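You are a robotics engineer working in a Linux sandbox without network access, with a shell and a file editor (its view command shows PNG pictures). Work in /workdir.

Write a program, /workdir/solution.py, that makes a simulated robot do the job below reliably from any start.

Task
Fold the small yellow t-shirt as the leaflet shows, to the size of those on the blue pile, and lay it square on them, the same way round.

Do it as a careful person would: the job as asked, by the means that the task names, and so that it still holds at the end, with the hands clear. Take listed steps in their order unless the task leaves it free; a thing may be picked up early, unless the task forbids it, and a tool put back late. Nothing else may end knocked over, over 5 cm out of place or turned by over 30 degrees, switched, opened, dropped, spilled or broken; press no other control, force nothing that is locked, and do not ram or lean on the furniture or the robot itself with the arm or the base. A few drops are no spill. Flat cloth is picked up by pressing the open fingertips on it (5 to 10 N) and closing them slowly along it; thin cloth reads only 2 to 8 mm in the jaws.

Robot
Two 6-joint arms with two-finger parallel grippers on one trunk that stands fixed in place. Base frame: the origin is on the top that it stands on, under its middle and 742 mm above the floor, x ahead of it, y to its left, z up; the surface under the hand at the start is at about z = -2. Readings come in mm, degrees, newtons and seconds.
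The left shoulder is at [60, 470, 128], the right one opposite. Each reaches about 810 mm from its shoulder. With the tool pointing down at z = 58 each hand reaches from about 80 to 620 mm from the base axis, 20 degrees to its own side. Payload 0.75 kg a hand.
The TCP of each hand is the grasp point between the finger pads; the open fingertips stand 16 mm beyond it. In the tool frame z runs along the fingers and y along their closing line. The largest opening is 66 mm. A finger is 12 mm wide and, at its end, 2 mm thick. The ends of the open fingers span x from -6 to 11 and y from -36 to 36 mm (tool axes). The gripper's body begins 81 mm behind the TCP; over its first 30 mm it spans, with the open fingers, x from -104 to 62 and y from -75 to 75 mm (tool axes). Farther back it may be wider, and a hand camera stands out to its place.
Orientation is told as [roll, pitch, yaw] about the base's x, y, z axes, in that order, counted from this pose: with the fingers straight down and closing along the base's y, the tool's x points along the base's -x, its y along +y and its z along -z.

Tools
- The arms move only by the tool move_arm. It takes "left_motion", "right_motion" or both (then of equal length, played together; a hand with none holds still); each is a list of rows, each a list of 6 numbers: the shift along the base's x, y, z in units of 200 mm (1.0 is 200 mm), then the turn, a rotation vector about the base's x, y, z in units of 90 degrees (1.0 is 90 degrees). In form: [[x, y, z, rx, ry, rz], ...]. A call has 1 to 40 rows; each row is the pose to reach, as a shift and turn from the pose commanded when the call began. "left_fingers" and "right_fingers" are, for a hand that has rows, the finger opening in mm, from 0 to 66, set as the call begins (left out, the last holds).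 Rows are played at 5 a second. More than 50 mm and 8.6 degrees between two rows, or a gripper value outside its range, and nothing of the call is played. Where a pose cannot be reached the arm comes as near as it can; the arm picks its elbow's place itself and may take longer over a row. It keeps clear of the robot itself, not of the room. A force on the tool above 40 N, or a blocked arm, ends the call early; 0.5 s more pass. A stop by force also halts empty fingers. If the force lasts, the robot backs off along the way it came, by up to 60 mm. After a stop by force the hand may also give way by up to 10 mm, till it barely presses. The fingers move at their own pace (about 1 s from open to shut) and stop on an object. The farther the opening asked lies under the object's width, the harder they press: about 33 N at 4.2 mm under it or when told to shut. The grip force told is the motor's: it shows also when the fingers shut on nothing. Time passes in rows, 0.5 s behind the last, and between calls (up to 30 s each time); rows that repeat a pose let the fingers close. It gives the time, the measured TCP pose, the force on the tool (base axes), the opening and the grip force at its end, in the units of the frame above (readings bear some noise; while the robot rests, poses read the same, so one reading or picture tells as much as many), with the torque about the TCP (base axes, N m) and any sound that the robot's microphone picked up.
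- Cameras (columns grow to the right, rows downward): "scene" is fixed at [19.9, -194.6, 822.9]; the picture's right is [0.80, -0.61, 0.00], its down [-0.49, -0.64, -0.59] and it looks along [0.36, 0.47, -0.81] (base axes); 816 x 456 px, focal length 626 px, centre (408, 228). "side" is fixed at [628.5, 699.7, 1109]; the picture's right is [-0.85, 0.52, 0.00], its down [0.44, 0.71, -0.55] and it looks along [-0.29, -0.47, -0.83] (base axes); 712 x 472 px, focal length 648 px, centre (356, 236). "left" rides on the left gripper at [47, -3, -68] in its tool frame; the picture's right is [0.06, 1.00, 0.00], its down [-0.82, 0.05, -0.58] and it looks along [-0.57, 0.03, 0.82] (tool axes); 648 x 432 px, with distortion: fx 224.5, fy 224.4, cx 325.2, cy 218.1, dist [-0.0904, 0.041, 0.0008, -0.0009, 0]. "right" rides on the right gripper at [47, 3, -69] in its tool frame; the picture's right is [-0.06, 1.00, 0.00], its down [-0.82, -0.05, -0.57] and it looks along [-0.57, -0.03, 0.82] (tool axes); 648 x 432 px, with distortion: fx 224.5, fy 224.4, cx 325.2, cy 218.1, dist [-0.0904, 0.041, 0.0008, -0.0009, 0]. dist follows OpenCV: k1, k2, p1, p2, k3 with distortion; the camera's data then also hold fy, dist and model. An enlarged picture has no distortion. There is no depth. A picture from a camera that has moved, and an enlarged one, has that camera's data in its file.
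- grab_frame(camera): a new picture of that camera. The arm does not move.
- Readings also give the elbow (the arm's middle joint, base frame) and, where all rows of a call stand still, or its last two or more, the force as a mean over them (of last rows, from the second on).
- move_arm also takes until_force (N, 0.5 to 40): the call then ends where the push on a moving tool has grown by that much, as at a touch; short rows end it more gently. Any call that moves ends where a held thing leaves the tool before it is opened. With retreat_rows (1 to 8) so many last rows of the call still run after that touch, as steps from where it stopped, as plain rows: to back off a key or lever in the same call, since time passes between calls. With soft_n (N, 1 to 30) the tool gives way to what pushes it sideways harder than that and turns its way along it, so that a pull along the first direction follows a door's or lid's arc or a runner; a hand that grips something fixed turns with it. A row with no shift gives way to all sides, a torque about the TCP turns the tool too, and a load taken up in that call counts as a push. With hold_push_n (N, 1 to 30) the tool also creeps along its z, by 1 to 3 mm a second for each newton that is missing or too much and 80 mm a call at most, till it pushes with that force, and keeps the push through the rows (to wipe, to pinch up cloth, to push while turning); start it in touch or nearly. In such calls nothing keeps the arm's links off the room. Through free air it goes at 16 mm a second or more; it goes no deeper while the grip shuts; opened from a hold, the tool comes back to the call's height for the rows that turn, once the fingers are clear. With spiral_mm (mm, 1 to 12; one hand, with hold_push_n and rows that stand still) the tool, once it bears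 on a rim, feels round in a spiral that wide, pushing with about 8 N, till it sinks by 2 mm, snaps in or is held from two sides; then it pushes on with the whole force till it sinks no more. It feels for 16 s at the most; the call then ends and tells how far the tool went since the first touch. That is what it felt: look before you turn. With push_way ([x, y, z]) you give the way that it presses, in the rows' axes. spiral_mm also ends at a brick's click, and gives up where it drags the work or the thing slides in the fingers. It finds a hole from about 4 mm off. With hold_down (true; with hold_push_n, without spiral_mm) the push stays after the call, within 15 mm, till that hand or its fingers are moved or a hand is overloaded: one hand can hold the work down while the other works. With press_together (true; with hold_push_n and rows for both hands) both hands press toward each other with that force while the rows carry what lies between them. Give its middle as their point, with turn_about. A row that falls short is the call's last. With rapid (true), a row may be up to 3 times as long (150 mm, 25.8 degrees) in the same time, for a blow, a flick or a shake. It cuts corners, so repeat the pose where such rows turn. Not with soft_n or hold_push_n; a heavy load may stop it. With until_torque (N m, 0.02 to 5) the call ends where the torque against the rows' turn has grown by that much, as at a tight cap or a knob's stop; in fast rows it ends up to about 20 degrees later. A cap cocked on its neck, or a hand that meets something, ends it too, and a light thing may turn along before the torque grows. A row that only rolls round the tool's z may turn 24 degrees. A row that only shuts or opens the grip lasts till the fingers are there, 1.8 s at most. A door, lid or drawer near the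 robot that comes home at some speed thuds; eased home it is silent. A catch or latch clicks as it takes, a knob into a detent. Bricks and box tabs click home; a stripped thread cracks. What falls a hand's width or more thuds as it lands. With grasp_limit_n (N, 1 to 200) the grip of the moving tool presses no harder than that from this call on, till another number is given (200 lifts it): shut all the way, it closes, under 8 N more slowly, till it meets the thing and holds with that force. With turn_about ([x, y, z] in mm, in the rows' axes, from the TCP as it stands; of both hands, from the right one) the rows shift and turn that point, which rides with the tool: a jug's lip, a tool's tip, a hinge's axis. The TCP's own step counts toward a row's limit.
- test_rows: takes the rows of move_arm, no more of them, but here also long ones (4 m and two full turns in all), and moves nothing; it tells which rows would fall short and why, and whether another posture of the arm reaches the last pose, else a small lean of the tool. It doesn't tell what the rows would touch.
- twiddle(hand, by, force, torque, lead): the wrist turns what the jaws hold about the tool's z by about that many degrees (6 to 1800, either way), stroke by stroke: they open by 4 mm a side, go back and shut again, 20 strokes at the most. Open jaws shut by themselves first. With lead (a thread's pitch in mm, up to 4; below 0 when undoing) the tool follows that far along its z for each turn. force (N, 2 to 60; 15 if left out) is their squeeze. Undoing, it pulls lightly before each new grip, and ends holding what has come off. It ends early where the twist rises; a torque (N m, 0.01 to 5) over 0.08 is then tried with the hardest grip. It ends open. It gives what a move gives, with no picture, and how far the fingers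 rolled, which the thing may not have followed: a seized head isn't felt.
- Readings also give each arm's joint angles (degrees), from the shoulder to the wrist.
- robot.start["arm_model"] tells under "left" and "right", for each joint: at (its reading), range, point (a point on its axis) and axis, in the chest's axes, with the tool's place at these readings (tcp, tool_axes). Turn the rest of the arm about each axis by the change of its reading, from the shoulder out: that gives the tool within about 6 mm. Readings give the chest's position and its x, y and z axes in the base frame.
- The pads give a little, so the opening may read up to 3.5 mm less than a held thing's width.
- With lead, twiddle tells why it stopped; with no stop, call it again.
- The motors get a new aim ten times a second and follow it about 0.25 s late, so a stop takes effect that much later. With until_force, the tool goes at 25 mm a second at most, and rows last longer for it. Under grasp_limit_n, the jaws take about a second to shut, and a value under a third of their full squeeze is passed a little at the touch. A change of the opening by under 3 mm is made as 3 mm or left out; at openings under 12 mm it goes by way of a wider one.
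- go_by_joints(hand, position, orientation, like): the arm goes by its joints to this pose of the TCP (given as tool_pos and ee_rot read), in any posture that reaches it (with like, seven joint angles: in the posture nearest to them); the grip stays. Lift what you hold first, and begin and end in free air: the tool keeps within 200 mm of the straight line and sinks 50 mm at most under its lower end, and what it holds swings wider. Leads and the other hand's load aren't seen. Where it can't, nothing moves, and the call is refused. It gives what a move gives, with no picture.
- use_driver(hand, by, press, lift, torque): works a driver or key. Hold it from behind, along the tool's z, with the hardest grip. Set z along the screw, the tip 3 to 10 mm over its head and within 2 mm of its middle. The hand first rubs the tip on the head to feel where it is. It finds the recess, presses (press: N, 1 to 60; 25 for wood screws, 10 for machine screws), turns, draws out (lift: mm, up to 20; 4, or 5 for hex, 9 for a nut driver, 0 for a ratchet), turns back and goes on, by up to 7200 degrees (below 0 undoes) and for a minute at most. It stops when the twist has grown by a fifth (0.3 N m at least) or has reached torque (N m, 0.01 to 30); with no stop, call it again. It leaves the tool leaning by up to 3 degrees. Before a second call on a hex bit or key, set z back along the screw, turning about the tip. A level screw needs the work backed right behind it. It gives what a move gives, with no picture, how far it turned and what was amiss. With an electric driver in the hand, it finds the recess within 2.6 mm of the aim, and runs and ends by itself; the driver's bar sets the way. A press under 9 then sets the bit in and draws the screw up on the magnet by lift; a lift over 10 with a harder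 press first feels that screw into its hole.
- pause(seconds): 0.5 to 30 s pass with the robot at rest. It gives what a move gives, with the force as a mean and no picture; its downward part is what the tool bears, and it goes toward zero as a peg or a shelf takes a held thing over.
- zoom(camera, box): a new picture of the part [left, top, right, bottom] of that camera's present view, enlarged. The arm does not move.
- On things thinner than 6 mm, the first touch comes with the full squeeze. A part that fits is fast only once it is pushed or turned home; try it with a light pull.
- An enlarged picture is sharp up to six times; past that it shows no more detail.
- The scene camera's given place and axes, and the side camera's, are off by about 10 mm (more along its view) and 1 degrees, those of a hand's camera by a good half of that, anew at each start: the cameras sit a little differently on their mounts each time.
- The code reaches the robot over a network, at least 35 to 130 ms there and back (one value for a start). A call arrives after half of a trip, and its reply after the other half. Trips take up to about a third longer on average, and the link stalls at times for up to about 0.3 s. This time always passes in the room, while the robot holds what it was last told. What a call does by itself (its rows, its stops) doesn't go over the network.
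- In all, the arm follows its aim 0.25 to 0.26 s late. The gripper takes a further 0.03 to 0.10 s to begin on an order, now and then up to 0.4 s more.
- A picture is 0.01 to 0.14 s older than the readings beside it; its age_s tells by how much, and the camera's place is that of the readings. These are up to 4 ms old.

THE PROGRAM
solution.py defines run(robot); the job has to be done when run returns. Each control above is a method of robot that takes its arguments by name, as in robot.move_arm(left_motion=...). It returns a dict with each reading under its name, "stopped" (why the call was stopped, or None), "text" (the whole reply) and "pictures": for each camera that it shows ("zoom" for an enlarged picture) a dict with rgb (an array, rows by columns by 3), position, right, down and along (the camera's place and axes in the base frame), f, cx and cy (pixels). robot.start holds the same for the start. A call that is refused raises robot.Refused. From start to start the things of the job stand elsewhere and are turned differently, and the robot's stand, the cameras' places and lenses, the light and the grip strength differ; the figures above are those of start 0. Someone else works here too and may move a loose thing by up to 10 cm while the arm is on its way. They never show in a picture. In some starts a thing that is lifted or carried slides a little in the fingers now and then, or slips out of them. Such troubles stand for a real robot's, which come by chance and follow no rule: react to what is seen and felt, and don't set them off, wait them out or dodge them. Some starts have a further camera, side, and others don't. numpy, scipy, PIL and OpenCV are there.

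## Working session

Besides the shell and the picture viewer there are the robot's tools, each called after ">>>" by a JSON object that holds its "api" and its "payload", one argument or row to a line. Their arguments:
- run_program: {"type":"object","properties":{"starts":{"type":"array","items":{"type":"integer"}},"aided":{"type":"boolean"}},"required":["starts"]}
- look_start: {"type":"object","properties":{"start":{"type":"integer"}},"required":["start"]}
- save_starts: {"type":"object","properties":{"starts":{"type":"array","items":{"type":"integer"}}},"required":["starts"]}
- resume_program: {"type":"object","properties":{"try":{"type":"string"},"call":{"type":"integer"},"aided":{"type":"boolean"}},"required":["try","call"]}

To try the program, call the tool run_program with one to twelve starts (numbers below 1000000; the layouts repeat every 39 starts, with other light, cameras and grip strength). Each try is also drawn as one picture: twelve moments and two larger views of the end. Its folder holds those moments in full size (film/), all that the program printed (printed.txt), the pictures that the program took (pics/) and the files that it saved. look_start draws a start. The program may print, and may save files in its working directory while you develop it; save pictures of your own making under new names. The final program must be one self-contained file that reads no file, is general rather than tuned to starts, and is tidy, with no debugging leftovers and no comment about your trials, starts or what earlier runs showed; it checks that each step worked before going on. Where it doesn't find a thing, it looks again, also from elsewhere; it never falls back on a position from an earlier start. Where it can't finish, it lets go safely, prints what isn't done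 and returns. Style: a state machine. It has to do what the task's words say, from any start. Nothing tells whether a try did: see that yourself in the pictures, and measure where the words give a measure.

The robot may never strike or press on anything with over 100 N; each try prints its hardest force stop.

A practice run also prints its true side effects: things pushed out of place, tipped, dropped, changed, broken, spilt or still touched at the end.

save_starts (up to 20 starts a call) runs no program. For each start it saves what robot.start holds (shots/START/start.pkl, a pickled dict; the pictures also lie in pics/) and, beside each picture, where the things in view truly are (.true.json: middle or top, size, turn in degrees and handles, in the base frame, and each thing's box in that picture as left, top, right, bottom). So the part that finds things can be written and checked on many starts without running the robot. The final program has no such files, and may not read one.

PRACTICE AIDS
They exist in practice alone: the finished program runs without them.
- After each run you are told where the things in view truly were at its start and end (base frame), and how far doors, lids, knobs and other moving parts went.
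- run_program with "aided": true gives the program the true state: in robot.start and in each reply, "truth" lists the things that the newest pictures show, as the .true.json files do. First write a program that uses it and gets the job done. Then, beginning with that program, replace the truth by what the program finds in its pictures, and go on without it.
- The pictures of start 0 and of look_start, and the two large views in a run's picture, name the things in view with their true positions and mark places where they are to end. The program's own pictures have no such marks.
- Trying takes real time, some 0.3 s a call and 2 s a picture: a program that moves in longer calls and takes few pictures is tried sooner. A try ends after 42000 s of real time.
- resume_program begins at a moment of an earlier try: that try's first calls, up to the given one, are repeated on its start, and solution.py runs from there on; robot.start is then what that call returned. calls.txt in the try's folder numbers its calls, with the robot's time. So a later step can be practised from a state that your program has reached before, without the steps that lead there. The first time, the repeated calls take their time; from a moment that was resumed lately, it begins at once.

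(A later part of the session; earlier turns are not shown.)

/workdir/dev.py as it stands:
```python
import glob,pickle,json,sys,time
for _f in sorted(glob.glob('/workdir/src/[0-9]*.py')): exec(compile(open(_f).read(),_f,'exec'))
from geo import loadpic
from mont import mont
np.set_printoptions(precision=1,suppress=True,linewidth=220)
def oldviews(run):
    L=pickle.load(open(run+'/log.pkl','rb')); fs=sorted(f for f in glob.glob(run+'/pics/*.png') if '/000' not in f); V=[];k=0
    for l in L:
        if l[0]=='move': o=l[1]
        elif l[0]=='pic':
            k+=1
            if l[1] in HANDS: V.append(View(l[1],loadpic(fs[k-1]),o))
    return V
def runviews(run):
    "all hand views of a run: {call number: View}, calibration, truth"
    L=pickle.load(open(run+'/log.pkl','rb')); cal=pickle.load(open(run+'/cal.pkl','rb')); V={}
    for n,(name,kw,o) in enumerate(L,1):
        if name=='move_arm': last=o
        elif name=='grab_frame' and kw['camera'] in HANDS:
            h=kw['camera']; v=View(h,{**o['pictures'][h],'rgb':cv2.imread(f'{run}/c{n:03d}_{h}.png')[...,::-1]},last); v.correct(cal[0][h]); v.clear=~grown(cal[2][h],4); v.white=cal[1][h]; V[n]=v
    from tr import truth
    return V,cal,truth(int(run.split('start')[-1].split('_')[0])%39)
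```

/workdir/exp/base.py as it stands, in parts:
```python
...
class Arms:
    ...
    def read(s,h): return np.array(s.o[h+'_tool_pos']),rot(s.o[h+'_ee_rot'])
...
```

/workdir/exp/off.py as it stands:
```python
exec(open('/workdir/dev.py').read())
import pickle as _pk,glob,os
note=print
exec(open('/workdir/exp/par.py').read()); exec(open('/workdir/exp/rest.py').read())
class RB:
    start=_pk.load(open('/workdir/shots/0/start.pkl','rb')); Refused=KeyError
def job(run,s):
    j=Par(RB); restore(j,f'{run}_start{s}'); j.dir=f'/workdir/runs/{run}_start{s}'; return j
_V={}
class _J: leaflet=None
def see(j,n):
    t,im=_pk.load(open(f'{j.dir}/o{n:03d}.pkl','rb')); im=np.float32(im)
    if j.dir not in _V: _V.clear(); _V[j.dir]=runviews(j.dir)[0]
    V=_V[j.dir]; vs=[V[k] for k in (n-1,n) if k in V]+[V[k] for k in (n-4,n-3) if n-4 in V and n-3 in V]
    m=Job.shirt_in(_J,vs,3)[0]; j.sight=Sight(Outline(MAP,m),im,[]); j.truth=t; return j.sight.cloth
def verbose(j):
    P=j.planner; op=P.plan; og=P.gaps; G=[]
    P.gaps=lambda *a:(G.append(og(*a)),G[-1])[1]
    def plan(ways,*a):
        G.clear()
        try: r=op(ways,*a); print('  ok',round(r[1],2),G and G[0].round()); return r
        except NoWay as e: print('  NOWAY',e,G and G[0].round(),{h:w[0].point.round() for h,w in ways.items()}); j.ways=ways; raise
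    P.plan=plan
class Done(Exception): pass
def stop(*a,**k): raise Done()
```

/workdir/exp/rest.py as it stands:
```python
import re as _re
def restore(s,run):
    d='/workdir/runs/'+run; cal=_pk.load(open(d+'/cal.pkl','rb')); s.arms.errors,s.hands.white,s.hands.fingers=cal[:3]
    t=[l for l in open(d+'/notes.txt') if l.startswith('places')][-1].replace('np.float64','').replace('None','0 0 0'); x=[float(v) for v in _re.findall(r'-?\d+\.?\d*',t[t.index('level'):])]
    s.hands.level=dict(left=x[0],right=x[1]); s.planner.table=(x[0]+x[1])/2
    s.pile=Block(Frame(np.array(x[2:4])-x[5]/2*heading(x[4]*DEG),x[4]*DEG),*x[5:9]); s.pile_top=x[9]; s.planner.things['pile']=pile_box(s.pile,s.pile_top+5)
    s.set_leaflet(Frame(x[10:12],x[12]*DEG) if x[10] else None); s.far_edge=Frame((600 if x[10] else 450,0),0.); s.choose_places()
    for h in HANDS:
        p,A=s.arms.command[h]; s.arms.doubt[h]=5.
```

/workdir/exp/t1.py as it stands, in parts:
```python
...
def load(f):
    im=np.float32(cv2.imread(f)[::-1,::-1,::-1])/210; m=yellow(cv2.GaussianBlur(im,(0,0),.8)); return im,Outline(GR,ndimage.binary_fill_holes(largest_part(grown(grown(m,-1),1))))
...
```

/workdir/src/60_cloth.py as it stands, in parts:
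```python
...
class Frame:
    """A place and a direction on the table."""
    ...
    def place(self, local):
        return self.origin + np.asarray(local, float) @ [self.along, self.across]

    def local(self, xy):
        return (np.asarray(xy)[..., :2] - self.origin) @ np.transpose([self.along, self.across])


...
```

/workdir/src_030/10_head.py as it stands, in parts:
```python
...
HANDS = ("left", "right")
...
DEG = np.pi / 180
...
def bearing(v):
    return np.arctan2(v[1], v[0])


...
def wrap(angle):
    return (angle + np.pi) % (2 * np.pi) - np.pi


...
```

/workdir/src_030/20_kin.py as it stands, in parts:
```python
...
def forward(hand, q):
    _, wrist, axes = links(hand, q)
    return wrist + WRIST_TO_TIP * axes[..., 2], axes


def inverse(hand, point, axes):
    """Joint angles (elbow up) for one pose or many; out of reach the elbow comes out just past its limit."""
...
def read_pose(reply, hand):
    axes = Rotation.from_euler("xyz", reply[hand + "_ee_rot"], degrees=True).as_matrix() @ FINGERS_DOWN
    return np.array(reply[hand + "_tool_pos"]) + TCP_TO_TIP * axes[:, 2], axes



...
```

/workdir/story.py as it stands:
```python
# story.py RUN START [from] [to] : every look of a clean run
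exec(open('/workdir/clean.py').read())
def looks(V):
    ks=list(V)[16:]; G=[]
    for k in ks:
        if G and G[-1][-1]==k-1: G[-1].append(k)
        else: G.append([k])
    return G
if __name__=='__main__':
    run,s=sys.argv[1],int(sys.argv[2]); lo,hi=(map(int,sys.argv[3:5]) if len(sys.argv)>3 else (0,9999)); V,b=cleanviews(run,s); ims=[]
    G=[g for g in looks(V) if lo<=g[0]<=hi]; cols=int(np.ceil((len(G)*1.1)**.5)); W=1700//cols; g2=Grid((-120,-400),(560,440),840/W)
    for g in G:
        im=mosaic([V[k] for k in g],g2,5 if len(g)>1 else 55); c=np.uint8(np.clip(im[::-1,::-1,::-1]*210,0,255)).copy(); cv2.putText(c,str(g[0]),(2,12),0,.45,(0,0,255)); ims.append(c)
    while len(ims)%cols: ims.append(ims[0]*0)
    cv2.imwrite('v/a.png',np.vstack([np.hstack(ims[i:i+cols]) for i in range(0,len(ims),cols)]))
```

```bash
cd /workdir; cat > /tmp/top.py <<'E'
import sys,glob,pickle,re,numpy as np
rows=[]
for run in sys.argv[1:]:
  for d in sorted(glob.glob(f'runs/{run}_*')):
    try: t=[l for l in open(d+'/notes.txt') if l.startswith('places')][0].replace('np.float64','').replace('None','0 0 0')
    except Exception: continue
    x=[float(v) for v in re.findall(r'-?\d+\.?\d*',t[t.index('level'):])]
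    L=pickle.load(open(d+'/log.pkl','rb')); B={}
    for nm,kw,o in L[:30]:
        for q in o.get('truth') or []:
            if 'blue' in q['name']: B[q['name']+str(round(q['centre'][2]/10))]=q
    top=max(q['foot_top_z'][1] for q in B.values()); foot=min(q['foot_top_z'][0] for q in B.values())
    rows.append((int(d[14:])%39,run,d[14:],x[0]-foot,x[1]-foot,x[9]-top,top-foot,x[9]-(x[0]+x[1])/2,x[5],x[6],x[2],x[3]))
for r in sorted(rows): print('L%2d %s/%s level %5.1f %5.1f top err %5.1f true h %.0f est h %.1f size %d %d at %d %d'%r)
A=np.array([r[3:] for r in rows]); print(A.mean(0).round(1),A.std(0).round(1)); print(np.corrcoef(A.T).round(2))
E
python3 /tmp/top.py 025 026 027 028 031
```

```text
L 0 026/1521 level   3.7   4.3 top err  -3.8 true h 43 est h 35.2 size 217 178 at 246 -131
L 0 028/1599 level   2.7   3.4 top err  -4.7 true h 43 est h 35.2 size 215 175 at 245 -129
L 0 031/1677 level   2.1   3.2 top err  -7.5 true h 43 est h 32.8 size 215 178 at 251 -135
L 1 031/1678 level   2.1   3.9 top err  -5.5 true h 44 est h 35.5 size 216 177 at 111 -247
L 2 025/1484 level   0.6  -0.3 top err -10.5 true h 44 est h 33.4 size 216 176 at 220 207
L 2 026/1523 level   1.6   1.9 top err  -6.6 true h 44 est h 35.6 size 215 176 at 218 210
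L 3 025/1485 level   3.8   2.9 top err  -2.7 true h 43 est h 36.9 size 216 177 at 312 -132
L 3 026/1524 level   2.3   2.3 top err  -3.2 true h 43 est h 37.5 size 216 176 at 314 -132
L 3 031/1680 level   1.4   1.7 top err  -5.5 true h 43 est h 36.0 size 216 176 at 314 -130
L 4 025/1486 level   3.2   3.6 top err  -6.7 true h 44 est h 33.9 size 214 175 at 126 -211
L 5 028/1604 level   2.0   2.0 top err  -8.6 true h 44 est h 33.4 size 216 177 at -6 -200
L 5 031/1682 level   0.3   2.0 top err -12.5 true h 44 est h 30.4 size 218 179 at -9 -199
L 7 025/1489 level   1.6   5.0 top err  -7.4 true h 44 est h 33.3 size 215 176 at 83 -188
L 7 026/1528 level   1.5   3.0 top err  -9.1 true h 44 est h 32.6 size 216 177 at 84 -188
L 7 027/1567 level   1.6   2.6 top err  -7.8 true h 44 est h 34.1 size 215 175 at 82 -188
L 7 031/1684 level   0.3   2.1 top err  -9.1 true h 44 est h 33.7 size 218 180 at 84 -189
L 8 026/1529 level   2.2   3.1 top err  -6.2 true h 44 est h 35.2 size 216 178 at 285 -111
L 8 031/1685 level   2.2   3.6 top err  -5.1 true h 44 est h 36.0 size 213 174 at 284 -112
L 9 026/1530 level   3.0   3.4 top err  -5.3 true h 44 est h 35.5 size 214 175 at 193 185
L 9 027/1569 level   2.3   2.8 top err  -5.9 true h 44 est h 35.5 size 212 174 at 194 185
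L10 025/1492 level   2.1   2.5 top err  -8.2 true h 44 est h 33.5 size 217 178 at 43 -219
L11 025/1493 level  -0.3  -0.0 top err  -8.5 true h 44 est h 35.7 size 214 175 at 204 -256
L13 025/1495 level   1.3   2.0 top err  -7.4 true h 44 est h 34.9 size 217 177 at 246 -194
L13 031/1690 level   1.5   2.2 top err  -6.0 true h 44 est h 36.2 size 216 177 at 246 -193
L14 027/1574 level   1.2   1.2 top err  -7.2 true h 44 est h 35.6 size 217 179 at 160 -249
L15 026/1536 level   2.3   2.0 top err  -9.4 true h 44 est h 32.5 size 216 177 at 268 -184
L15 027/1575 level   1.5   1.8 top err  -8.6 true h 44 est h 33.8 size 216 178 at 269 -185
L15 028/1614 level   1.8   1.7 top err  -8.8 true h 44 est h 33.5 size 217 179 at 269 -184
L15 031/1692 level   2.1   1.8 top err  -7.9 true h 44 est h 34.2 size 218 179 at 269 -185
L16 028/1615 level  -1.5   0.7 top err  -9.2 true h 44 est h 35.2 size 215 177 at 159 220
L17 025/1499 level   0.6   2.0 top err  -8.2 true h 44 est h 34.5 size 217 177 at 110 234
L19 028/1618 level  -2.7   2.3 top err  -8.1 true h 44 est h 36.1 size 215 176 at 239 -259
L21 028/1620 level   1.6   4.3 top err  -7.5 true h 44 est h 33.6 size 215 176 at 260 -243
L22 025/1504 level   1.6   2.6 top err  -7.6 true h 44 est h 34.3 size 218 179 at 176 -243
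L22 031/1699 level   2.8   3.1 top err  -6.0 true h 44 est h 35.1 size 215 177 at 175 -242
L25 027/1585 level   2.3   3.0 top err  -7.9 true h 44 est h 33.4 size 215 176 at 68 -223
L27 026/1548 level   4.0   2.9 top err  -5.1 true h 44 est h 35.4 size 214 177 at 264 -179
L27 031/1704 level   3.4   3.5 top err  -5.2 true h 44 est h 35.4 size 214 177 at 262 -179
L28 027/1588 level  -3.7  -3.1 top err -17.7 true h 44 est h 29.7 size 219 180 at 91 -213
L28 028/1627 level   2.0   1.9 top err  -7.2 true h 44 est h 34.8 size 218 178 at 90 -215
L29 026/1550 level   1.0   1.5 top err  -7.8 true h 44 est h 34.9 size 215 176 at 141 180
L30 025/1512 level   4.0   4.5 top err  -7.3 true h 44 est h 32.4 size 216 177 at 212 -235
L31 026/1552 level   1.8   2.1 top err  -7.2 true h 44 est h 34.8 size 216 177 at 165 -152
L31 027/1591 level   2.4   2.6 top err  -6.9 true h 44 est h 34.6 size 216 178 at 165 -152
L31 028/1630 level   2.1   2.1 top err  -5.9 true h 44 est h 36.0 size 216 177 at 165 -153
L31 031/1708 level   2.9   2.6 top err  -6.4 true h 44 est h 34.9 size 216 176 at 165 -152
L32 027/1592 level   2.2   2.2 top err  -7.3 true h 43 est h 33.5 size 216 176 at 107 -199
L33 027/1593 level   0.9   1.5 top err  -8.8 true h 44 est h 34.0 size 215 175 at 37 -247
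L33 028/1632 level   1.6   1.9 top err  -8.1 true h 44 est h 34.1 size 215 176 at 36 -246
L34 025/1516 level   1.2   2.6 top err  -8.5 true h 44 est h 33.6 size 214 175 at 258 139
L34 026/1555 level   3.3   3.6 top err  -5.5 true h 44 est h 35.1 size 217 179 at 256 143
L34 027/1594 level   3.3   2.9 top err  -5.4 true h 44 est h 35.5 size 216 178 at 255 142
L34 028/1633 level   2.6   3.4 top err  -4.8 true h 44 est h 36.2 size 217 178 at 257 142
L35 027/1595 level   1.5   2.8 top err  -7.7 true h 44 est h 34.2 size 215 177 at 220 -236
L35 028/1634 level   0.9   2.4 top err  -8.0 true h 44 est h 34.4 size 217 179 at 220 -236
L36 028/1635 level   1.4   2.0 top err  -8.2 true h 44 est h 34.1 size 217 177 at 198 -263
L37 026/1558 level   2.3   3.9 top err  -5.4 true h 44 est h 35.5 size 216 177 at 276 247
L37 027/1597 level   2.2   3.3 top err  -5.0 true h 44 est h 36.3 size 216 178 at 275 247
L38 025/1520 level   4.3   4.3 top err  -4.8 true h 44 est h 34.9 size 212 175 at 193 -201
L38 031/1715 level   3.7   3.3 top err  -5.5 true h 44 est h 35.0 size 214 177 at 193 -201
[   1.8    2.5   -7.2   43.9   34.5  216.1  177.4  188.7 -111.3] [  1.4   1.2   2.2   0.3   1.4   1.4   1.4  83.4 164.4]
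[[ 1.    0.73  0.75 -0.2   0.32 -0.31 -0.13  0.27  0.02]
 [ 0.73  1.    0.7  -0.11  0.29 -0.34 -0.21  0.2  -0.  ]
 [ 0.75  0.7   1.   -0.36  0.83 -0.38 -0.28  0.5   0.17]
 [-0.2  -0.11 -0.36  1.   -0.2  -0.04  0.02 -0.29  0.07]
 [ 0.32  0.29  0.83 -0.2   1.   -0.31 -0.28  0.52  0.28]
 [-0.31 -0.34 -0.38 -0.04 -0.31  1.    0.85 -0.14 -0.14]
 [-0.13 -0.21 -0.28  0.02 -0.28  0.85  1.    0.01 -0.13]
 [ 0.27  0.2   0.5  -0.29  0.52 -0.14  0.01  1.    0.25]
 [ 0.02 -0.    0.17  0.07  0.28 -0.14 -0.13  0.25  1.  ]]
```

```bash
cd /workdir; nproc; for d in runs/029_* runs/031_*; do echo $d $(stat -c %y $d/printed.txt | cut -c12-19) $(tail -1 $d/calls.txt | cut -c1-40); done; cat ver.py; cat story2.py
```

```text
2
runs/029_start1636 08:44:07 892 1413.7 s move_arm
runs/029_start1637 06:55:06 205 321.3 s move_arm
runs/029_start1638 07:03:37 254 355.3 s move_arm
runs/029_start1639 07:14:52 377 530.7 s move_arm
runs/029_start1640 08:33:11 826 1229.2 s move_arm
runs/029_start1641 06:57:33 260 345.8 s move_arm
runs/029_start1642 06:55:39 224 341.9 s move_arm
runs/029_start1643 08:59:13 929 1576.6 s move_arm
runs/029_start1644 06:57:07 192 287.6 s move_arm
runs/029_start1645 06:55:35 222 323.2 s move_arm
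runs/029_start1646 09:27:55 1346 2136.9 s move_arm
runs/029_start1647 09:34:09 1375 1969.9 s move_arm
runs/031_start1677 10:54:24 226 320.4 s grab_frame
runs/031_start1678 10:48:17 189 303.0 s grab_frame
runs/031_start1680 10:53:29 248 342.6 s grab_frame
runs/031_start1682 10:52:48 229 345.1 s grab_frame
runs/031_start1684 10:54:22 276 376.2 s grab_frame
runs/031_start1685 10:47:14 213 305.2 s grab_frame
runs/031_start1690 10:44:32 162 252.5 s grab_frame
runs/031_start1692 10:52:35 225 337.4 s grab_frame
runs/031_start1699 10:48:00 226 323.7 s grab_frame
runs/031_start1704 10:52:00 225 347.9 s grab_frame
runs/031_start1708 10:54:15 230 332.1 s grab_frame
runs/031_start1715 10:48:01 193 305.8 s grab_frame
exec(open('/workdir/clean.py').read())
run=sys.argv[1]; ims=[]
for d in sorted(glob.glob(f'runs/{run}_start*')):
    s=int(d.split('start')[1]); V,b=cleanviews(run,s); top=b['foot_top_z'][1]; ks=list(V)
    p0=find_pile([V[k] for k in ks[:16]],top); p0=find_pile([V[ks[16]]],top,p0) or p0
    v=V[ks[-1]]
    for k in ks[::-1]:
        if k-1 not in V and k+1 not in V: v=V[k]; break
    pile=None
    for k in ks[::-1]:
        if k-1 not in V and k+1 not in V:
            try: pile=find_pile([V[k]],top,p0)
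            except Trouble: pile=None
            if pile and pile.dent<15 and not is_yellow(V[k].colours(MAP,top)[0])[MAP.fill(corners_of(pile))].mean()>.1: break
    pile=with_rim(pile_under(v,pile,top)); z=top+20
    cl=Outline(MAP,convex(Job.shirt_in(_J,[v],z)[0])); im=mosaic([v],MAP,z); pk=fit_block(cl,pile.frame.angle)
    off=pile.frame.local(corners_of(pk))-pile.frame.local(corners_of(pile))
    print(s,'true pile',b['size'][:2],'seen %d x %d'%(pile.length,pile.width),'shirt %d x %d bulge %d'%(pk.length,pk.width,pk.bulge),'turn %d'%(wrap(pk.frame.angle-pile.frame.angle)/DEG),'corners off',np.int_(off.round()).tolist(),'collar',find_collar(im,pk),'rumple %.3f'%rumples(im,pk))
    uu,vv=np.meshgrid(np.arange(150,-150,-.72),np.arange(135,-135,-.72),indexing='ij'); P=pile.frame.place(np.stack([uu+pile.length/2,vv],-1))
    c=cv2.remap(v.rgb,np.float32(v.project(at_height(P,z))),None,cv2.INTER_CUBIC)[...,::-1].copy()
    cv2.rectangle(c,(int((135-pile.width/2)/.72),int((150-pile.length/2)/.72)),(int((135+pile.width/2)/.72),int((150+pile.length/2)/.72)),(0,0,255),1)
    cv2.putText(c,str(s),(3,16),0,.6,(0,0,255),2); ims.append(c)
while len(ims)%4: ims.append(ims[0]*0)
cv2.imwrite('v/a.png',np.vstack([np.hstack(ims[i:i+4]) for i in range(0,len(ims),4)]))
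# story2.py RUN START [from to] : close crops round the shirt, first looks only
exec(open('/workdir/story.py').read().split("if __name__")[0])
run,s=sys.argv[1],int(sys.argv[2]); lo,hi=(map(int,sys.argv[3:5]) if len(sys.argv)>3 else (0,9999)); V,b=cleanviews(run,s); ims=[]
G=[g for g in looks(V) if lo<=g[0]<=hi]; R=[]
for g in G:
    vs=[V[k] for k in g]; z=5 if len(g)>1 else 57
    if len(g)>1:
        t=vs[0].on_level(np.array([[325,120.]]),0)[0]; t2=vs[1].on_level(np.array([[325,120.]]),0)[0]
        if vs[0].position[2]<400 or abs(t[1]-t2[1])>550: continue
    if len(g)>1 and R and len(R[-1][0])>1 and g[0]-R[-1][0][0]<=7: continue
    m=Job.shirt_in(_J,vs,z)[0]
    if m.sum()<500: continue
    c=Outline(MAP,m); mid=(c.points.min(0)+c.points.max(0))/2
    if len(g)==1 and norm(mid-b['centre'][:2])>90: continue
    R.append((g,vs,z,c,mid))
cols=int(np.ceil((len(R)*1.3)**.5)); W=1750//cols
for g,vs,z,c,mid in R:
    r=np.ptp(c.points,axis=0).max()/2+30; g2=Grid(mid-r,mid+r+5,2*r/W)
    im=np.uint8(np.clip(mosaic(vs,g2,z)[:W,:W][::-1,::-1,::-1]*210,0,255)).copy(); t='%d %dk'%(g[0],c.area/1000)
    if c.area<50000:
        try:
            k=fit_block(c,np.radians(b['yaw']+90)+np.pi*(len(g)>1)); t='%d %dx%d b%d'%(g[0],*k[1:4])
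            if len(g)==1: I=mosaic(vs,MAP,z); cv2.putText(im,'c%d r%d'%(find_collar(I,k),1000*rumples(I,k)),(2,W-4),0,.45,(0,0,255))
        except Exception: pass
    cv2.putText(im,t,(2,12),0,.45,(0,0,255)); ims.append(im)
while len(ims)%cols: ims.append(ims[0]*0)
cv2.imwrite('v/a.png',np.vstack([np.hstack(ims[i:i+cols]) for i in range(0,len(ims),cols)]))
```

```bash
cd /workdir; python3 - <<'E'
import pickle
for s in (1678,1715,1692):
    L=pickle.load(open(f'runs/031_start{s}/log.pkl','rb'))
    for nm,kw,o in L[::-1]:
        if o.get('truth'):
            for t in o['truth']: print(t)
            break
    print()
E
cat runs/029_start1637/printed.txt; ls runs/029_start1637; cat src/60_cloth.py
```

```text
{'name': 'small yellow t-shirt', 'centre': [94.0, -242.0, 50.0], 'corners': [[198.0, -157.0, 49.0], [1.0, -157.0, 50.0], [2.0, -328.0, 41.0], [195.0, -334.0, 49.0]], 'top_z': 69.0, 'own_corners': [[203.0, -210.0, 56.0], [199.0, -281.0, 45.0], [115.0, -187.0, 53.0], [95.0, -217.0, 45.0]], 'lies_open': 0.26, 'neck': [199.0, -235.0, 49.0]}
{'name': 'folded blue t-shirt', 'centre': [107.0, -246.0, 26.0], 'size': [189.0, 229.0, 21.0], 'yaw': -86.0, 'tilt': 0, 'foot_top_z': [16.0, 36.0]}
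{'name': 'folded blue t-shirt', 'centre': [106.0, -257.0, 5.0], 'size': [189.0, 229.0, 21.0], 'yaw': -89.0, 'tilt': 0, 'foot_top_z': [-8.0, 17.0]}

{'name': 'small yellow t-shirt', 'centre': [180.0, -203.0, 51.0], 'corners': [[307.0, -224.0, 45.0], [238.0, -84.0, 56.0], [57.0, -186.0, 47.0], [135.0, -320.0, 53.0]], 'top_z': 74.0, 'own_corners': [[259.0, -149.0, 47.0], [269.0, -174.0, 46.0], [223.0, -188.0, 44.0], [146.0, -177.0, 64.0]], 'lies_open': 0.24, 'neck': [269.0, -147.0, 49.0]}
{'name': 'folded blue t-shirt', 'centre': [190.0, -201.0, 27.0], 'size': [189.0, 229.0, 21.0], 'yaw': -63.0, 'tilt': 0, 'foot_top_z': [17.0, 37.0]}
{'name': 'folded blue t-shirt', 'centre': [193.0, -211.0, 6.0], 'size': [189.0, 229.0, 21.0], 'yaw': -65.0, 'tilt': 0, 'foot_top_z': [-7.0, 18.0]}

{'name': 'small yellow t-shirt', 'centre': [269.0, -187.0, 50.0], 'corners': [[393.0, -143.0, 47.0], [241.0, -56.0, 48.0], [138.0, -212.0, 46.0], [306.0, -320.0, 37.0]], 'top_z': 76.0, 'own_corners': [[379.0, -198.0, 47.0], [330.0, -282.0, 48.0], [299.0, -173.0, 62.0], [305.0, -125.0, 47.0]], 'lies_open': 0.27, 'neck': [358.0, -233.0, 45.0]}
{'name': 'folded blue t-shirt', 'centre': [269.0, -184.0, 27.0], 'size': [189.0, 229.0, 21.0], 'yaw': -122.0, 'tilt': 0, 'foot_top_z': [17.0, 38.0]}
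{'name': 'folded blue t-shirt', 'centre': [262.0, -185.0, 6.0], 'size': [189.0, 229.0, 21.0], 'yaw': -125.0, 'tilt': 0, 'foot_top_z': [-6.0, 18.0]}
{'name': 'leaflet', 'centre': [558.0, 239.0, 129.0], 'size': [420.0, 193.0, 265.0], 'yaw': -95.0, 'tilt': 0, 'foot_top_z': [-4.0, 261.0]}

The shirt lies folded on the pile.
cal.pkl
calls.txt
film
film.png
pics
printed.txt
solution.py


# ---------------------------------------------------------------- the shirt's shape

# The flat shirt in its own frame: u runs from the hem to the collar, v across from the middle.
HALF_HEM, SHIRT_LENGTH = 155.0, 425.0
HALF_BODY = np.array([(0, HALF_HEM), (375, HALF_HEM), (SHIRT_LENGTH, 50)])
HALF_STRIP = np.array([(0, 90), (408, 90), (SHIRT_LENGTH, 50)])
HALF_COLLAR = np.array([(415, 0), (416, 18), (427, 50), (412, 76)])
SLEEVE = np.array([(245, HALF_HEM), (243, 205), (318, 252), (375, HALF_HEM)])


class Frame:
    """A place and a direction on the table."""

    def __init__(self, origin, angle):
        self.origin, self.angle = np.array(origin, float), angle
        self.along, self.across = heading(angle), normal(heading(angle))

    def place(self, local):
        return self.origin + np.asarray(local, float) @ [self.along, self.across]

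    def local(self, xy):
        return (np.asarray(xy)[..., :2] - self.origin) @ np.transpose([self.along, self.across])


def along_polyline(corners, step):
    corners = np.asarray(corners, float)
    return np.concatenate([np.linspace(a, b, 1 + int(norm(a - b) / step), endpoint=False)
                           for a, b in zip(corners, corners[1:])])


def both_sides(half):
    half = np.atleast_2d(half)
    return np.r_[half, half * [1, -1]]


class Outline:
    """What a thing covers of the table."""

    def __init__(self, grid, mask):
        self.grid, self.mask = grid, mask
        self.points = grid.xy[mask]
        self.area = len(self.points) * grid.cell ** 2
        inside, outside = (cv2.distanceTransform(np.uint8(part), cv2.DIST_L2, 5) for part in (mask, ~mask))
        self.field = cv2.GaussianBlur(inside - outside - (mask - 0.5), (0, 0), 1) * grid.cell
        contour = max(cv2.findContours(np.uint8(mask), cv2.RETR_EXTERNAL, cv2.CHAIN_APPROX_NONE)[0], key=len)
        self.rim = grid.place(contour[:, 0])
        self.bends = grid.place(cv2.approxPolyDP(contour, 7 / grid.cell, True)[:, 0])

    def core(self):
        return np.average(self.points, 0, self.field[self.mask] ** 4)

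    def depth(self, xy):
        """How far inside the outline these places lie."""
        return self.grid.sample(self.field, xy)

    def inward(self, tip, reach=40):
        """The way into the cloth from a place on its rim, and the share of the cloth around that place."""
        near = self.points[norm(self.points - tip) < reach]
        return unit(near.mean(0) - tip), len(near) * self.grid.cell ** 2 / (np.pi * reach ** 2)

    def farthest(self, way, around, reach):
        near = self.rim[norm(self.rim - around) < max(reach, norm(self.rim - around).min() + 5)]
        return near[np.argmax(near @ way)]

    def inside(self, near, inset):
        """The place this far inside the rim, where the rim is nearest."""
        edge = self.rim[norm(self.rim - near).argmin()]
        return edge + inset * self.inward(edge, 20)[0]

    def tips(self):
        """The outline's corners, each with the share of cloth around it."""
        shares = [self.inward(bend)[1] for bend in self.bends]
        return [(bend, share) for bend, share in zip(self.bends, shares) if share < 0.43]

    def fit(self, frame, rim, stiffness=10.0):
        """Moves the frame so that these points of its own, a little sheared or widened, lie on the rim.

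        Gives the frame and the points' depths.
        """
        def misfit(x):
            bent = rim + np.outer(rim[:, 1], x[3:]) / HALF_HEM
            return np.r_[self.depth(Frame(frame.origin + x[:2], frame.angle + x[2] / 200).place(bent)),
                         np.tile(x[3:], 20) * stiffness / 10]
        x = least_squares(misfit, np.zeros(5), loss="cauchy", f_scale=3, max_nfev=30).x
        return Frame(frame.origin + x[:2], frame.angle + x[2] / 200), misfit(x)[:len(rim)]


def find_hem(cloth):
    """The frame of the straight end that looks most like the hem, and how well it does (0 to 1)."""
    sides = [along_polyline([(5, side * HALF_HEM), (125, side * HALF_HEM)], 10) for side in (1, -1)]
    end = along_polyline([(0, 5 - HALF_HEM), (0, HALF_HEM)], 10)
    best = (None, 0.0)
    for (a, _), (b, _) in itertools.permutations(cloth.tips(), 2):
        frame = Frame((a + b) / 2, bearing(normal(b - a)))
        if not 250 < norm(a - b) < 345 or cloth.depth(frame.place((80, 0))) < 30:
            continue
        frame, depths = cloth.fit(frame, np.concatenate([*sides, end]), 1.0)
        parts = np.split(np.exp(-(depths / 10) ** 2), [len(sides[0]), 2 * len(sides[0])])
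        u, v = frame.local(cloth.rim).T
        beyond = np.maximum(-u, abs(v) - HALF_HEM)[u < 125].max(initial=0)
        likeness = np.prod([part.mean() for part in parts]) ** (1 / 3) * np.exp(-(beyond / 55) ** 4)
        best = max(best, (frame, likeness), key=lambda found: found[1])
    return best


def find_neck(cloth, hem):
    """How far to the side of the hem's frame the collar's notch lies, and how well the outline fits it (0 to 1)."""
    rim = both_sides(along_polyline(HALF_COLLAR, 7))
    tried = np.array(list(itertools.product(range(-30, 21, 2), range(-40, 41, 2), np.linspace(-0.2, 0.2, 9))))[:, None]
    points = rim + tried[..., :2] + tried[..., 2:] * np.outer(rim[:, 1], (1, 0))
    likeness = np.exp(-(cloth.depth(hem.place(points)) / 3) ** 2).mean(1)
    return tried[likeness.argmax(), 0, 1], likeness.max()


# A folded thing: the frame at the middle of its square end, its size, and how far its outline is off square.
Block = namedtuple("Block", "frame length width bulge dent")


def middle_of(block):
    return block.frame.place((block.length / 2, 0))


def corners_of(block):
    return block.frame.place([(u, side * block.width / 2) for u in (0, block.length) for side in (1, -1)])


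def sticking_out(outline, block, side):
    """How far anything reaches beyond the straight line along this side of a folded shirt."""
    u, v = (block.frame.local(outline.rim) * [1, side]).T
    edge = (u > 15) & (u < block.length - 30) & (v > 62)
    if edge.sum() < 10:
        raise Trouble("the shirt's edge does not show")
    slope = theilslopes(v[edge], u[edge])[0]
    return (v - slope * u)[edge].max() - np.median((v - slope * u)[edge])


def fit_block(outline, angle):
    """Measures a folded shirt whose collar points about that way."""
    frame = Frame(outline.points.mean(0), angle)
    for _ in range(4):
        u, v = frame.local(outline.rim).T
        band = (u > u.min() + 25) & (u < u.max() - 45) & (abs(v) > 40)
        sides = [band & (v * sign > 0) for sign in (1, -1)]
        if min(side.sum() for side in sides) < 10:
            raise Trouble("it has no straight sides")
        slope = np.mean([theilslopes(v[side][::3], u[side][::3])[0] for side in sides])
        frame = Frame(frame.origin, frame.angle + slope)
    left, right = (np.median(v[side]) for side in sides)
    foot = (u < 0) & (v < left - 20) & (v > right + 20)
    if not foot.any():
        raise Trouble("it has no straight end")
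    end = np.median(u[foot])
    beyond = np.maximum.reduce([v - left, right - v, end - u])
    return Block(Frame(frame.place((end, (left + right) / 2)), frame.angle), u.max() - end, left - right,
                 beyond.max(), -beyond[band | foot].min())
```

```bash
cd /workdir; cat > /tmp/land2.py <<'E'
exec(open('/workdir/exp/off.py').read())
import re
np.set_printoptions(precision=0,suppress=True,linewidth=220)
rows=[]
for run in sys.argv[1:]:
  for d in sorted(glob.glob(f'runs/{run}_*')):
    if not os.path.exists(d+'/cal.pkl'): continue
    L=pickle.load(open(d+'/log.pkl','rb')); e=pickle.load(open(d+'/cal.pkl','rb'))[0]; n=0; a=None; cur=None
    def tr(n,k):
        for nm,kw,o in L[:n][::-1]:
            for t in o.get('truth') or []:
                if k in t['name'] and (k!='blue' or t['centre'][2]>17): return t
    for l in open(d+'/notes.txt'):
        if l[0]=='#': n=int(l.split()[0][1:])
        if l.startswith('BLOCK packet') and 'carry' in l: a=n; pk=l; cur=None
        if l.startswith('TROUBLE'): a=None
        if l.startswith('BLOCK laid'):
          b,y=tr(n,'blue'),tr(n,'yellow'); F=Frame(b['centre'][:2],np.radians(b['yaw']+90)); top=b['foot_top_z'][1]
          v=[float(x) for x in re.findall(r'-?\d+\.?\d*',l)]
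          if a:
            pv=[float(x) for x in re.findall(r'-?\d+\.?\d*',pk)]; K=Frame(pv[:2],pv[2]*DEG); y0=tr(a,'yellow')
            pose=lambda o:[forward(h,inverse(h,*read_pose(o,h))+e[h][:6]) for h in HANDS]
            i=next(i for i in range(a,n) if L[i][0]=='move_arm' and all(L[i][2][h+'_gripper_width']<25 for h in HANDS))
            P0=K.local([p for p,A in pose(L[i-1][2])]); P1=K.local([p for p,A in pose(L[i][2])]); op=L[i-1][2]['left_gripper_width']; w=[L[i][2][h+'_gripper_width'] for h in HANDS]
            jaw=[int(wrap(2*(bearing(A[:,1])-K.angle))/2/DEG) for p,A in pose(L[i][2])]
            H=K.local(y0['own_corners'][:2]); H=H[np.argsort(H[:,1])][::int(np.sign(P0[1,1]-P0[0,1]))]
            C=K.local(y0['corners']); C=C[C[:,0]>100]; C=C[np.argsort(C[:,1])][::int(np.sign(P0[1,1]-P0[0,1]))]
            cur=dict(id='%s/%s/%3d L%2d'%(run,d[14:],a,int(d[14:])%39),L=pv[3],op=op,inner=P0[:,0]-op/2,mv=P1[:,0]-P0[:,0],v=P0[:,1],hem=H[:,0],hemv=H[:,1],sh=C[:,0],neck=K.local(y0['neck']),w=w,jaw=jaw,laid=v[:5],h=y['top_z']-top,h0=y0['top_z']-top+44,x=K.place((pv[3],0))[0]); rows.append(cur); a=None
          if cur: cur.update(end=l.split()[-1],L2=v[3],h2=y['top_z']-top,nz=y['neck'][2]-top)
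pickle.dump(rows,open('/tmp/land2.pkl','wb'))
for r in sorted(rows,key=lambda r:r['L']-r['inner'].mean()):
    print(r['id'],'L %d op %d depth'%(r['L'],r['op']),np.int_(r['L']-r['inner']),'margin',np.int_(r['hem']-r['inner']),'mv',np.int_(r['mv']),'v',np.int_(r['v']),'jaw',r['jaw'],'w',np.int_(r['w']),'h0 %d | L %d>%d h %d>%d nz %d'%(r['h0'],r['laid'][3],r['L2'],r['h'],r['h2'],r['nz']),r['end'])
E
python3 /tmp/land2.py 024 025 026 027 028 031
```

```text
027/1569/198 L 9 L 219 op 53 depth [51 47] margin [36 25] mv [-1 -1] v [ 64 -61] jaw [15, 0] w [4 4] h0 51 | L 218>212 h 40>41 nz 4 finish
028/1615/194 L16 L 225 op 55 depth [52 49] margin [19 18] mv [0 0] v [ 61 -62] jaw [14, 0] w [6 3] h0 47 | L 217>213 h 41>34 nz 15 finish
025/1516/368 L34 L 216 op 55 depth [48 53] margin [34 30] mv [-2 -1] v [ 60 -64] jaw [0, 0] w [7 7] h0 48 | L 210>213 h 40>37 nz 7 take_off
025/1520/384 L38 L 220 op 54 depth [52 53] margin [49 36] mv [-2 -1] v [-63  59] jaw [-14, 29] w [9 6] h0 43 | L 211>211 h 39>36 nz 6 finish
027/1567/197 L 7 L 222 op 55 depth [57 49] margin [28 25] mv [0 0] v [-59  61] jaw [-15, 29] w [8 6] h0 42 | L 200>201 h 45>43 nz 6 take_off
027/1592/261 L32 L 224 op 54 depth [53 53] margin [34 22] mv [-1 -1] v [-63  60] jaw [-15, 29] w [7 8] h0 41 | L 211>214 h 39>35 nz 8 finish
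026/1528/237 L 7 L 222 op 55 depth [55 54] margin [32 36] mv [-1  0] v [-65  59] jaw [-15, 15] w [8 7] h0 40 | L 201>203 h 49>45 nz 7 take_off
028/1630/230 L31 L 225 op 57 depth [56 53] margin [31 26] mv [-1 -1] v [-62  57] jaw [-15, 44] w [7 6] h0 43 | L 204>210 h 40>41 nz 8 finish
028/1632/180 L33 L 226 op 58 depth [53 58] margin [20 21] mv [ 0 -1] v [-61  62] jaw [-15, 29] w [6 4] h0 41 | L 208>207 h 38>35 nz 7 finish
026/1530/483 L 9 L 216 op 53 depth [61 51] margin [28 31] mv [ 0 -4] v [ 63 -64] jaw [0, 0] w [7 7] h0 44 | L 211>208 h 44>33 nz 16 take_off
026/1555/329 L34 L 222 op 54 depth [56 56] margin [42 17] mv [-3 -2] v [ 62 -62] jaw [0, 0] w [8 6] h0 52 | L 217>217 h 42>42 nz 22 take_off
025/1493/172 L11 L 227 op 59 depth [52 60] margin [16 23] mv [0 0] v [-63  63] jaw [-15, 15] w [7 7] h0 54 | L 213>215 h 42>35 nz 10 take_off
026/1524/190 L 3 L 221 op 55 depth [60 54] margin [27 23] mv [ 0 -1] v [-62  57] jaw [-14, 45] w [7 6] h0 38 | L 214>213 h 39>38 nz 6 finish
031/1704/193 L27 L 222 op 54 depth [62 51] margin [34 21] mv [ 0 -5] v [-62  61] jaw [-30, 0] w [6 8] h0 44 | L 209>211 h 42>37 nz 7 take_off
026/1552/436 L31 L 217 op 55 depth [59 56] margin [44 58] mv [ 0 -1] v [-63  61] jaw [-15, 29] w [8 6] h0 46 | L 205>215 h 47>45 nz 15 finish
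026/1523/365 L 2 L 228 op 61 depth [61 56] margin [18 14] mv [-1 -2] v [ 62 -62] jaw [0, 0] w [8 8] h0 44 | L 212>212 h 45>36 nz 6 finish
031/1708/205 L31 L 232 op 38 depth [64 55] margin [28 23] mv [ 0 -1] v [-62  59] jaw [-30, -15] w [8 7] h0 44 | L 215>216 h 42>40 nz 13 take_off
026/1530/342 L 9 L 219 op 54 depth [62 59] margin [47 37] mv [-1 -2] v [ 59 -63] jaw [0, 0] w [6 7] h0 38 | L 208>212 h 41>39 nz 19 take_off
031/1699/203 L22 L 228 op 61 depth [65 56] margin [ 8 32] mv [ 0 -1] v [-63  64] jaw [-15, 15] w [8 8] h0 42 | L 211>214 h 39>38 nz 20 take_off
024/1459/172 L16 L 221 op 65 depth [64 57] margin [41 28] mv [-5 -1] v [ 62 -64] jaw [0, 0] w [8 7] h0 41 | L 214>220 h 37>35 nz 14 finish
026/1529/187 L 8 L 229 op 62 depth [62 61] margin [34 29] mv [-1 -1] v [-63  59] jaw [-15, 30] w [8 6] h0 42 | L 212>217 h 35>32 nz 6 finish
024/1445/483 L 2 L 228 op 65 depth [60 63] margin [28  9] mv [-2  1] v [ 60 -61] jaw [0, 0] w [6 3] h0 41 | L 204>204 h 59>47 nz 21 take_off
025/1495/289 L13 L 230 op 66 depth [59 65] margin [19 21] mv [-1 -2] v [-65  66] jaw [-15, 14] w [8 8] h0 42 | L 212>212 h 33>32 nz 5 finish
031/1678/164 L 1 L 227 op 60 depth [66 58] margin [55 34] mv [0 0] v [-58  63] jaw [-15, 29] w [7 4] h0 52 | L 216>217 h 40>33 nz 13 check_edges
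024/1452/333 L 9 L 224 op 63 depth [69 55] margin [55 13] mv [ 1 -2] v [ 64 -61] jaw [0, 0] w [8 7] h0 43 | L 205>206 h 48>41 nz 16 take_off
025/1486/303 L 4 L 229 op 63 depth [63 62] margin [32  0] mv [ 0 -1] v [-63  61] jaw [-13, 30] w [9 7] h0 45 | L 207>211 h 36>32 nz 8 finish
027/1597/136 L37 L 232 op 64 depth [64 62] margin [22 30] mv [ 0 -3] v [ 61 -64] jaw [0, 0] w [8 8] h0 40 | L 214>214 h 37>36 nz 8 finish
025/1492/189 L10 L 229 op 62 depth [72 56] margin [49 14] mv [ 0 -3] v [-60  65] jaw [-16, 45] w [7 7] h0 51 | L 209>209 h 41>39 nz 4 finish
026/1550/430 L29 L 229 op 64 depth [65 64] margin [41 18] mv [-3  0] v [ 63 -63] jaw [0, 0] w [7 7] h0 42 | L 211>212 h 41>40 nz 17 finish
028/1634/172 L35 L 229 op 66 depth [72 58] margin [35 20] mv [ 0 -2] v [-62  59] jaw [-15, 44] w [7 6] h0 40 | L 206>208 h 36>36 nz 6 finish
028/1620/536 L21 L 228 op 62 depth [76 54] margin [39 18] mv [-1  0] v [-63  59] jaw [-14, -15] w [8 6] h0 55 | L 226>230 h 63>63 nz 11 take_off
031/1715/167 L38 L 230 op 66 depth [65 65] margin [26 35] mv [-3 -5] v [-65  61] jaw [-15, 44] w [8 7] h0 47 | L 214>213 h 38>37 nz 12 check_edges
027/1574/209 L14 L 230 op 65 depth [65 65] margin [32 32] mv [ 0 -1] v [-62  62] jaw [-15, 15] w [6 7] h0 45 | L 210>215 h 44>36 nz 12 finish
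031/1692/198 L15 L 230 op 66 depth [65 67] margin [30 43] mv [ 0 -3] v [-64  60] jaw [0, 30] w [8 7] h0 44 | L 213>218 h 45>38 nz 7 check_edges
027/1594/152 L34 L 227 op 58 depth [67 65] margin [37 29] mv [-2 -1] v [ 61 -61] jaw [0, 0] w [8 5] h0 61 | L 215>216 h 45>45 nz 5 take_off
028/1620/169 L21 L 232 op 66 depth [67 66] margin [20 16] mv [-1 -1] v [-61  62] jaw [-14, 30] w [8 6] h0 41 | L 217>214 h 43>38 nz 7 take_off
025/1495/140 L13 L 232 op 66 depth [64 69] margin [16 19] mv [ 0 -2] v [-63  61] jaw [-15, 14] w [8 8] h0 44 | L 214>216 h 41>33 nz 5 finish
024/1448/403 L 5 L 229 op 65 depth [65 70] margin [41 30] mv [ 0 -3] v [-60  62] jaw [0, 44] w [7 7] h0 44 | L 198>200 h 42>41 nz 14 take_off
027/1585/188 L25 L 232 op 66 depth [70 67] margin [36 29] mv [-1 -2] v [-61  60] jaw [-15, 30] w [7 7] h0 55 | L 215>214 h 49>36 nz 1 finish
031/1682/186 L 5 L 234 op 65 depth [72 67] margin [38 31] mv [ 0 -5] v [-36  69] jaw [0, 44] w [7 7] h0 42 | L 204>204 h 45>42 nz 7 take_off
025/1499/406 L17 L 234 op 65 depth [68 71] margin [4 9] mv [-4 -1] v [ 59 -61] jaw [0, 0] w [8 7] h0 47 | L 219>220 h 43>37 nz 2 finish
027/1588/449 L28 L 232 op 65 depth [65 75] margin [30 23] mv [ 0 -2] v [-61  61] jaw [0, 30] w [8 6] h0 48 | L 206>205 h 51>42 nz 13 take_off
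031/1680/191 L 3 L 233 op 65 depth [71 71] margin [28 28] mv [ 0 -2] v [-63  57] jaw [-15, 29] w [9 7] h0 42 | L 204>218 h 45>37 nz 9 check_edges
025/1504/161 L22 L 233 op 65 depth [69 73] margin [36 40] mv [-2  0] v [-65  61] jaw [-14, 15] w [6 7] h0 48 | L 218>219 h 40>38 nz 16 finish
028/1604/168 L 5 L 234 op 65 depth [68 75] margin [27 33] mv [-1 -1] v [-32  67] jaw [0, 15] w [7 8] h0 41 | L 207>211 h 46>40 nz 5 finish
031/1684/225 L 7 L 232 op 65 depth [77 66] margin [33 30] mv [-3 -4] v [-63  61] jaw [0, 29] w [8 7] h0 44 | L 193>205 h 49>40 nz 17 take_off
027/1595/474 L35 L 233 op 66 depth [69 74] margin [22 18] mv [ 0 -1] v [-63  60] jaw [-15, 15] w [7 8] h0 46 | L 214>215 h 38>37 nz 4 take_off
025/1499/169 L17 L 234 op 65 depth [70 73] margin [11 15] mv [-3 -1] v [ 59 -59] jaw [0, 0] w [8 7] h0 43 | L 202>215 h 65>39 nz 4 finish
031/1690/140 L13 L 234 op 65 depth [69 76] margin [35 22] mv [ 0 -1] v [-64  63] jaw [-15, 15] w [6 7] h0 49 | L 213>214 h 38>36 nz 10 take_off
026/1548/192 L27 L 232 op 65 depth [81 64] margin [42  4] mv [ 0 -2] v [-64  57] jaw [-15, 45] w [8 5] h0 51 | L 211>209 h 40>41 nz 13 finish
024/1451/391 L 8 L 230 op 65 depth [75 74] margin [36 27] mv [ 0 -3] v [-61  58] jaw [-15, 15] w [7 8] h0 52 | L 219>219 h 57>55 nz 2 take_off
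027/1567/484 L 7 L 233 op 65 depth [74 74] margin [40 30] mv [-1 -1] v [-63  61] jaw [-15, 14] w [8 8] h0 45 | L 220>218 h 39>32 nz 6 finish
026/1521/581 L 0 L 231 op 66 depth [77 72] margin [43 28] mv [-2 -1] v [-64  60] jaw [-15, 29] w [8 7] h0 54 | L 207>211 h 54>40 nz 24 finish
028/1633/606 L34 L 237 op 65 depth [73 78] margin [14 36] mv [0 0] v [ 60 -62] jaw [0, 0] w [3 4] h0 52 | L 269>269 h 60>60 nz 40 take_off
028/1627/410 L28 L 236 op 65 depth [75 77] margin [31 26] mv [-1 -3] v [-60  59] jaw [-15, 30] w [9 8] h0 47 | L 206>212 h 45>40 nz 3 finish
024/1448/187 L 5 L 232 op 65 depth [77 75] margin [39 38] mv [-1 -6] v [-62  60] jaw [-15, 31] w [8 8] h0 42 | L 183>183 h 59>59 nz 36 take_off
024/1445/196 L 2 L 235 op 65 depth [80 75] margin [15  8] mv [-4 -3] v [ 61 -61] jaw [0, 0] w [7 7] h0 48 | L 221>198 h 45>43 nz 4 take_off
028/1633/162 L34 L 239 op 65 depth [79 76] margin [ 6 21] mv [0 0] v [ 61 -62] jaw [-15, 0] w [7 7] h0 47 | L 257>257 h 57>57 nz 32 take_off
027/1595/213 L35 L 235 op 65 depth [79 80] margin [33 30] mv [-1 -2] v [-62  61] jaw [-15, 0] w [6 6] h0 52 | L 224>219 h 59>38 nz 4 take_off
028/1618/340 L19 L 238 op 65 depth [86 76] margin [40 39] mv [ 0 -4] v [-64  61] jaw [-14, 0] w [11  7] h0 47 | L 199>219 h 58>47 nz 39 finish
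024/1443/212 L 0 L 237 op 65 depth [84 79] margin [25 18] mv [-2 -5] v [-62  59] jaw [-15, 0] w [11  8] h0 42 | L 228>224 h 38>30 nz 2 finish
028/1618/140 L19 L 238 op 65 depth [91 76] margin [55 17] mv [ 0 -6] v [-62  61] jaw [-15, 0] w [7 9] h0 45 | L 204>212 h 57>40 nz 7 take_off
024/1444/184 L 1 L 237 op 65 depth [84 86] margin [45 33] mv [0 0] v [-61  59] jaw [-14, 15] w [8 7] h0 42 | L 215>214 h 42>37 nz 11 take_off
024/1459/319 L16 L 239 op 65 depth [90 82] margin [45 11] mv [ 0 -2] v [ 63 -62] jaw [0, 0] w [6 7] h0 41 | L 214>210 h 39>36 nz 11 finish
028/1635/167 L36 L 241 op 65 depth [83 94] margin [36 51] mv [-2 -1] v [-59  60] jaw [0, 15] w [8 8] h0 47 | L 219>213 h 43>39 nz 1 finish
024/1463/199 L20 L 238 op 65 depth [90 87] margin [44 21] mv [ 0 -5] v [-60  59] jaw [0, 30] w [5 8] h0 50 | L 199>203 h 57>46 nz 10 take_off
028/1627/203 L28 L 241 op 65 depth [96 81] margin [45 32] mv [ 0 -1] v [-60  57] jaw [0, 29] w [9 7] h0 45 | L 192>193 h 49>48 nz 6 take_off
024/1444/392 L 1 L 236 op 65 depth [87 91] margin [67 45] mv [0 0] v [-59  62] jaw [-15, 15] w [8 8] h0 44 | L 205>206 h 74>50 nz 17 take_off
028/1614/182 L15 L 241 op 65 depth [95 84] margin [43 34] mv [-1 -6] v [-63  57] jaw [-15, 0] w [7 8] h0 52 | L 201>217 h 57>45 nz 34 take_off
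024/1455/184 L12 L 238 op 65 depth [92 91] margin [51 43] mv [0 0] v [-60  59] jaw [-14, 15] w [6 8] h0 56 | L 201>206 h 64>41 nz 7 take_off
024/1467/185 L24 L 239 op 65 depth [99 89] margin [50 29] mv [ 1 -1] v [-60  59] jaw [0, 30] w [9 8] h0 48 | L 188>188 h 69>70 nz 38 take_off
028/1614/668 L15 L 243 op 65 depth [99 93] margin [47 36] mv [ 0 -3] v [-62  57] jaw [0, 0] w [11  9] h0 54 | L 205>205 h 75>62 nz 28 take_off
024/1463/331 L20 L 246 op 65 depth [ 94 100] margin [28 34] mv [ 0 -3] v [-59  58] jaw [-14, 30] w [8 8] h0 42 | L 191>225 h 59>40 nz 19 take_off
```

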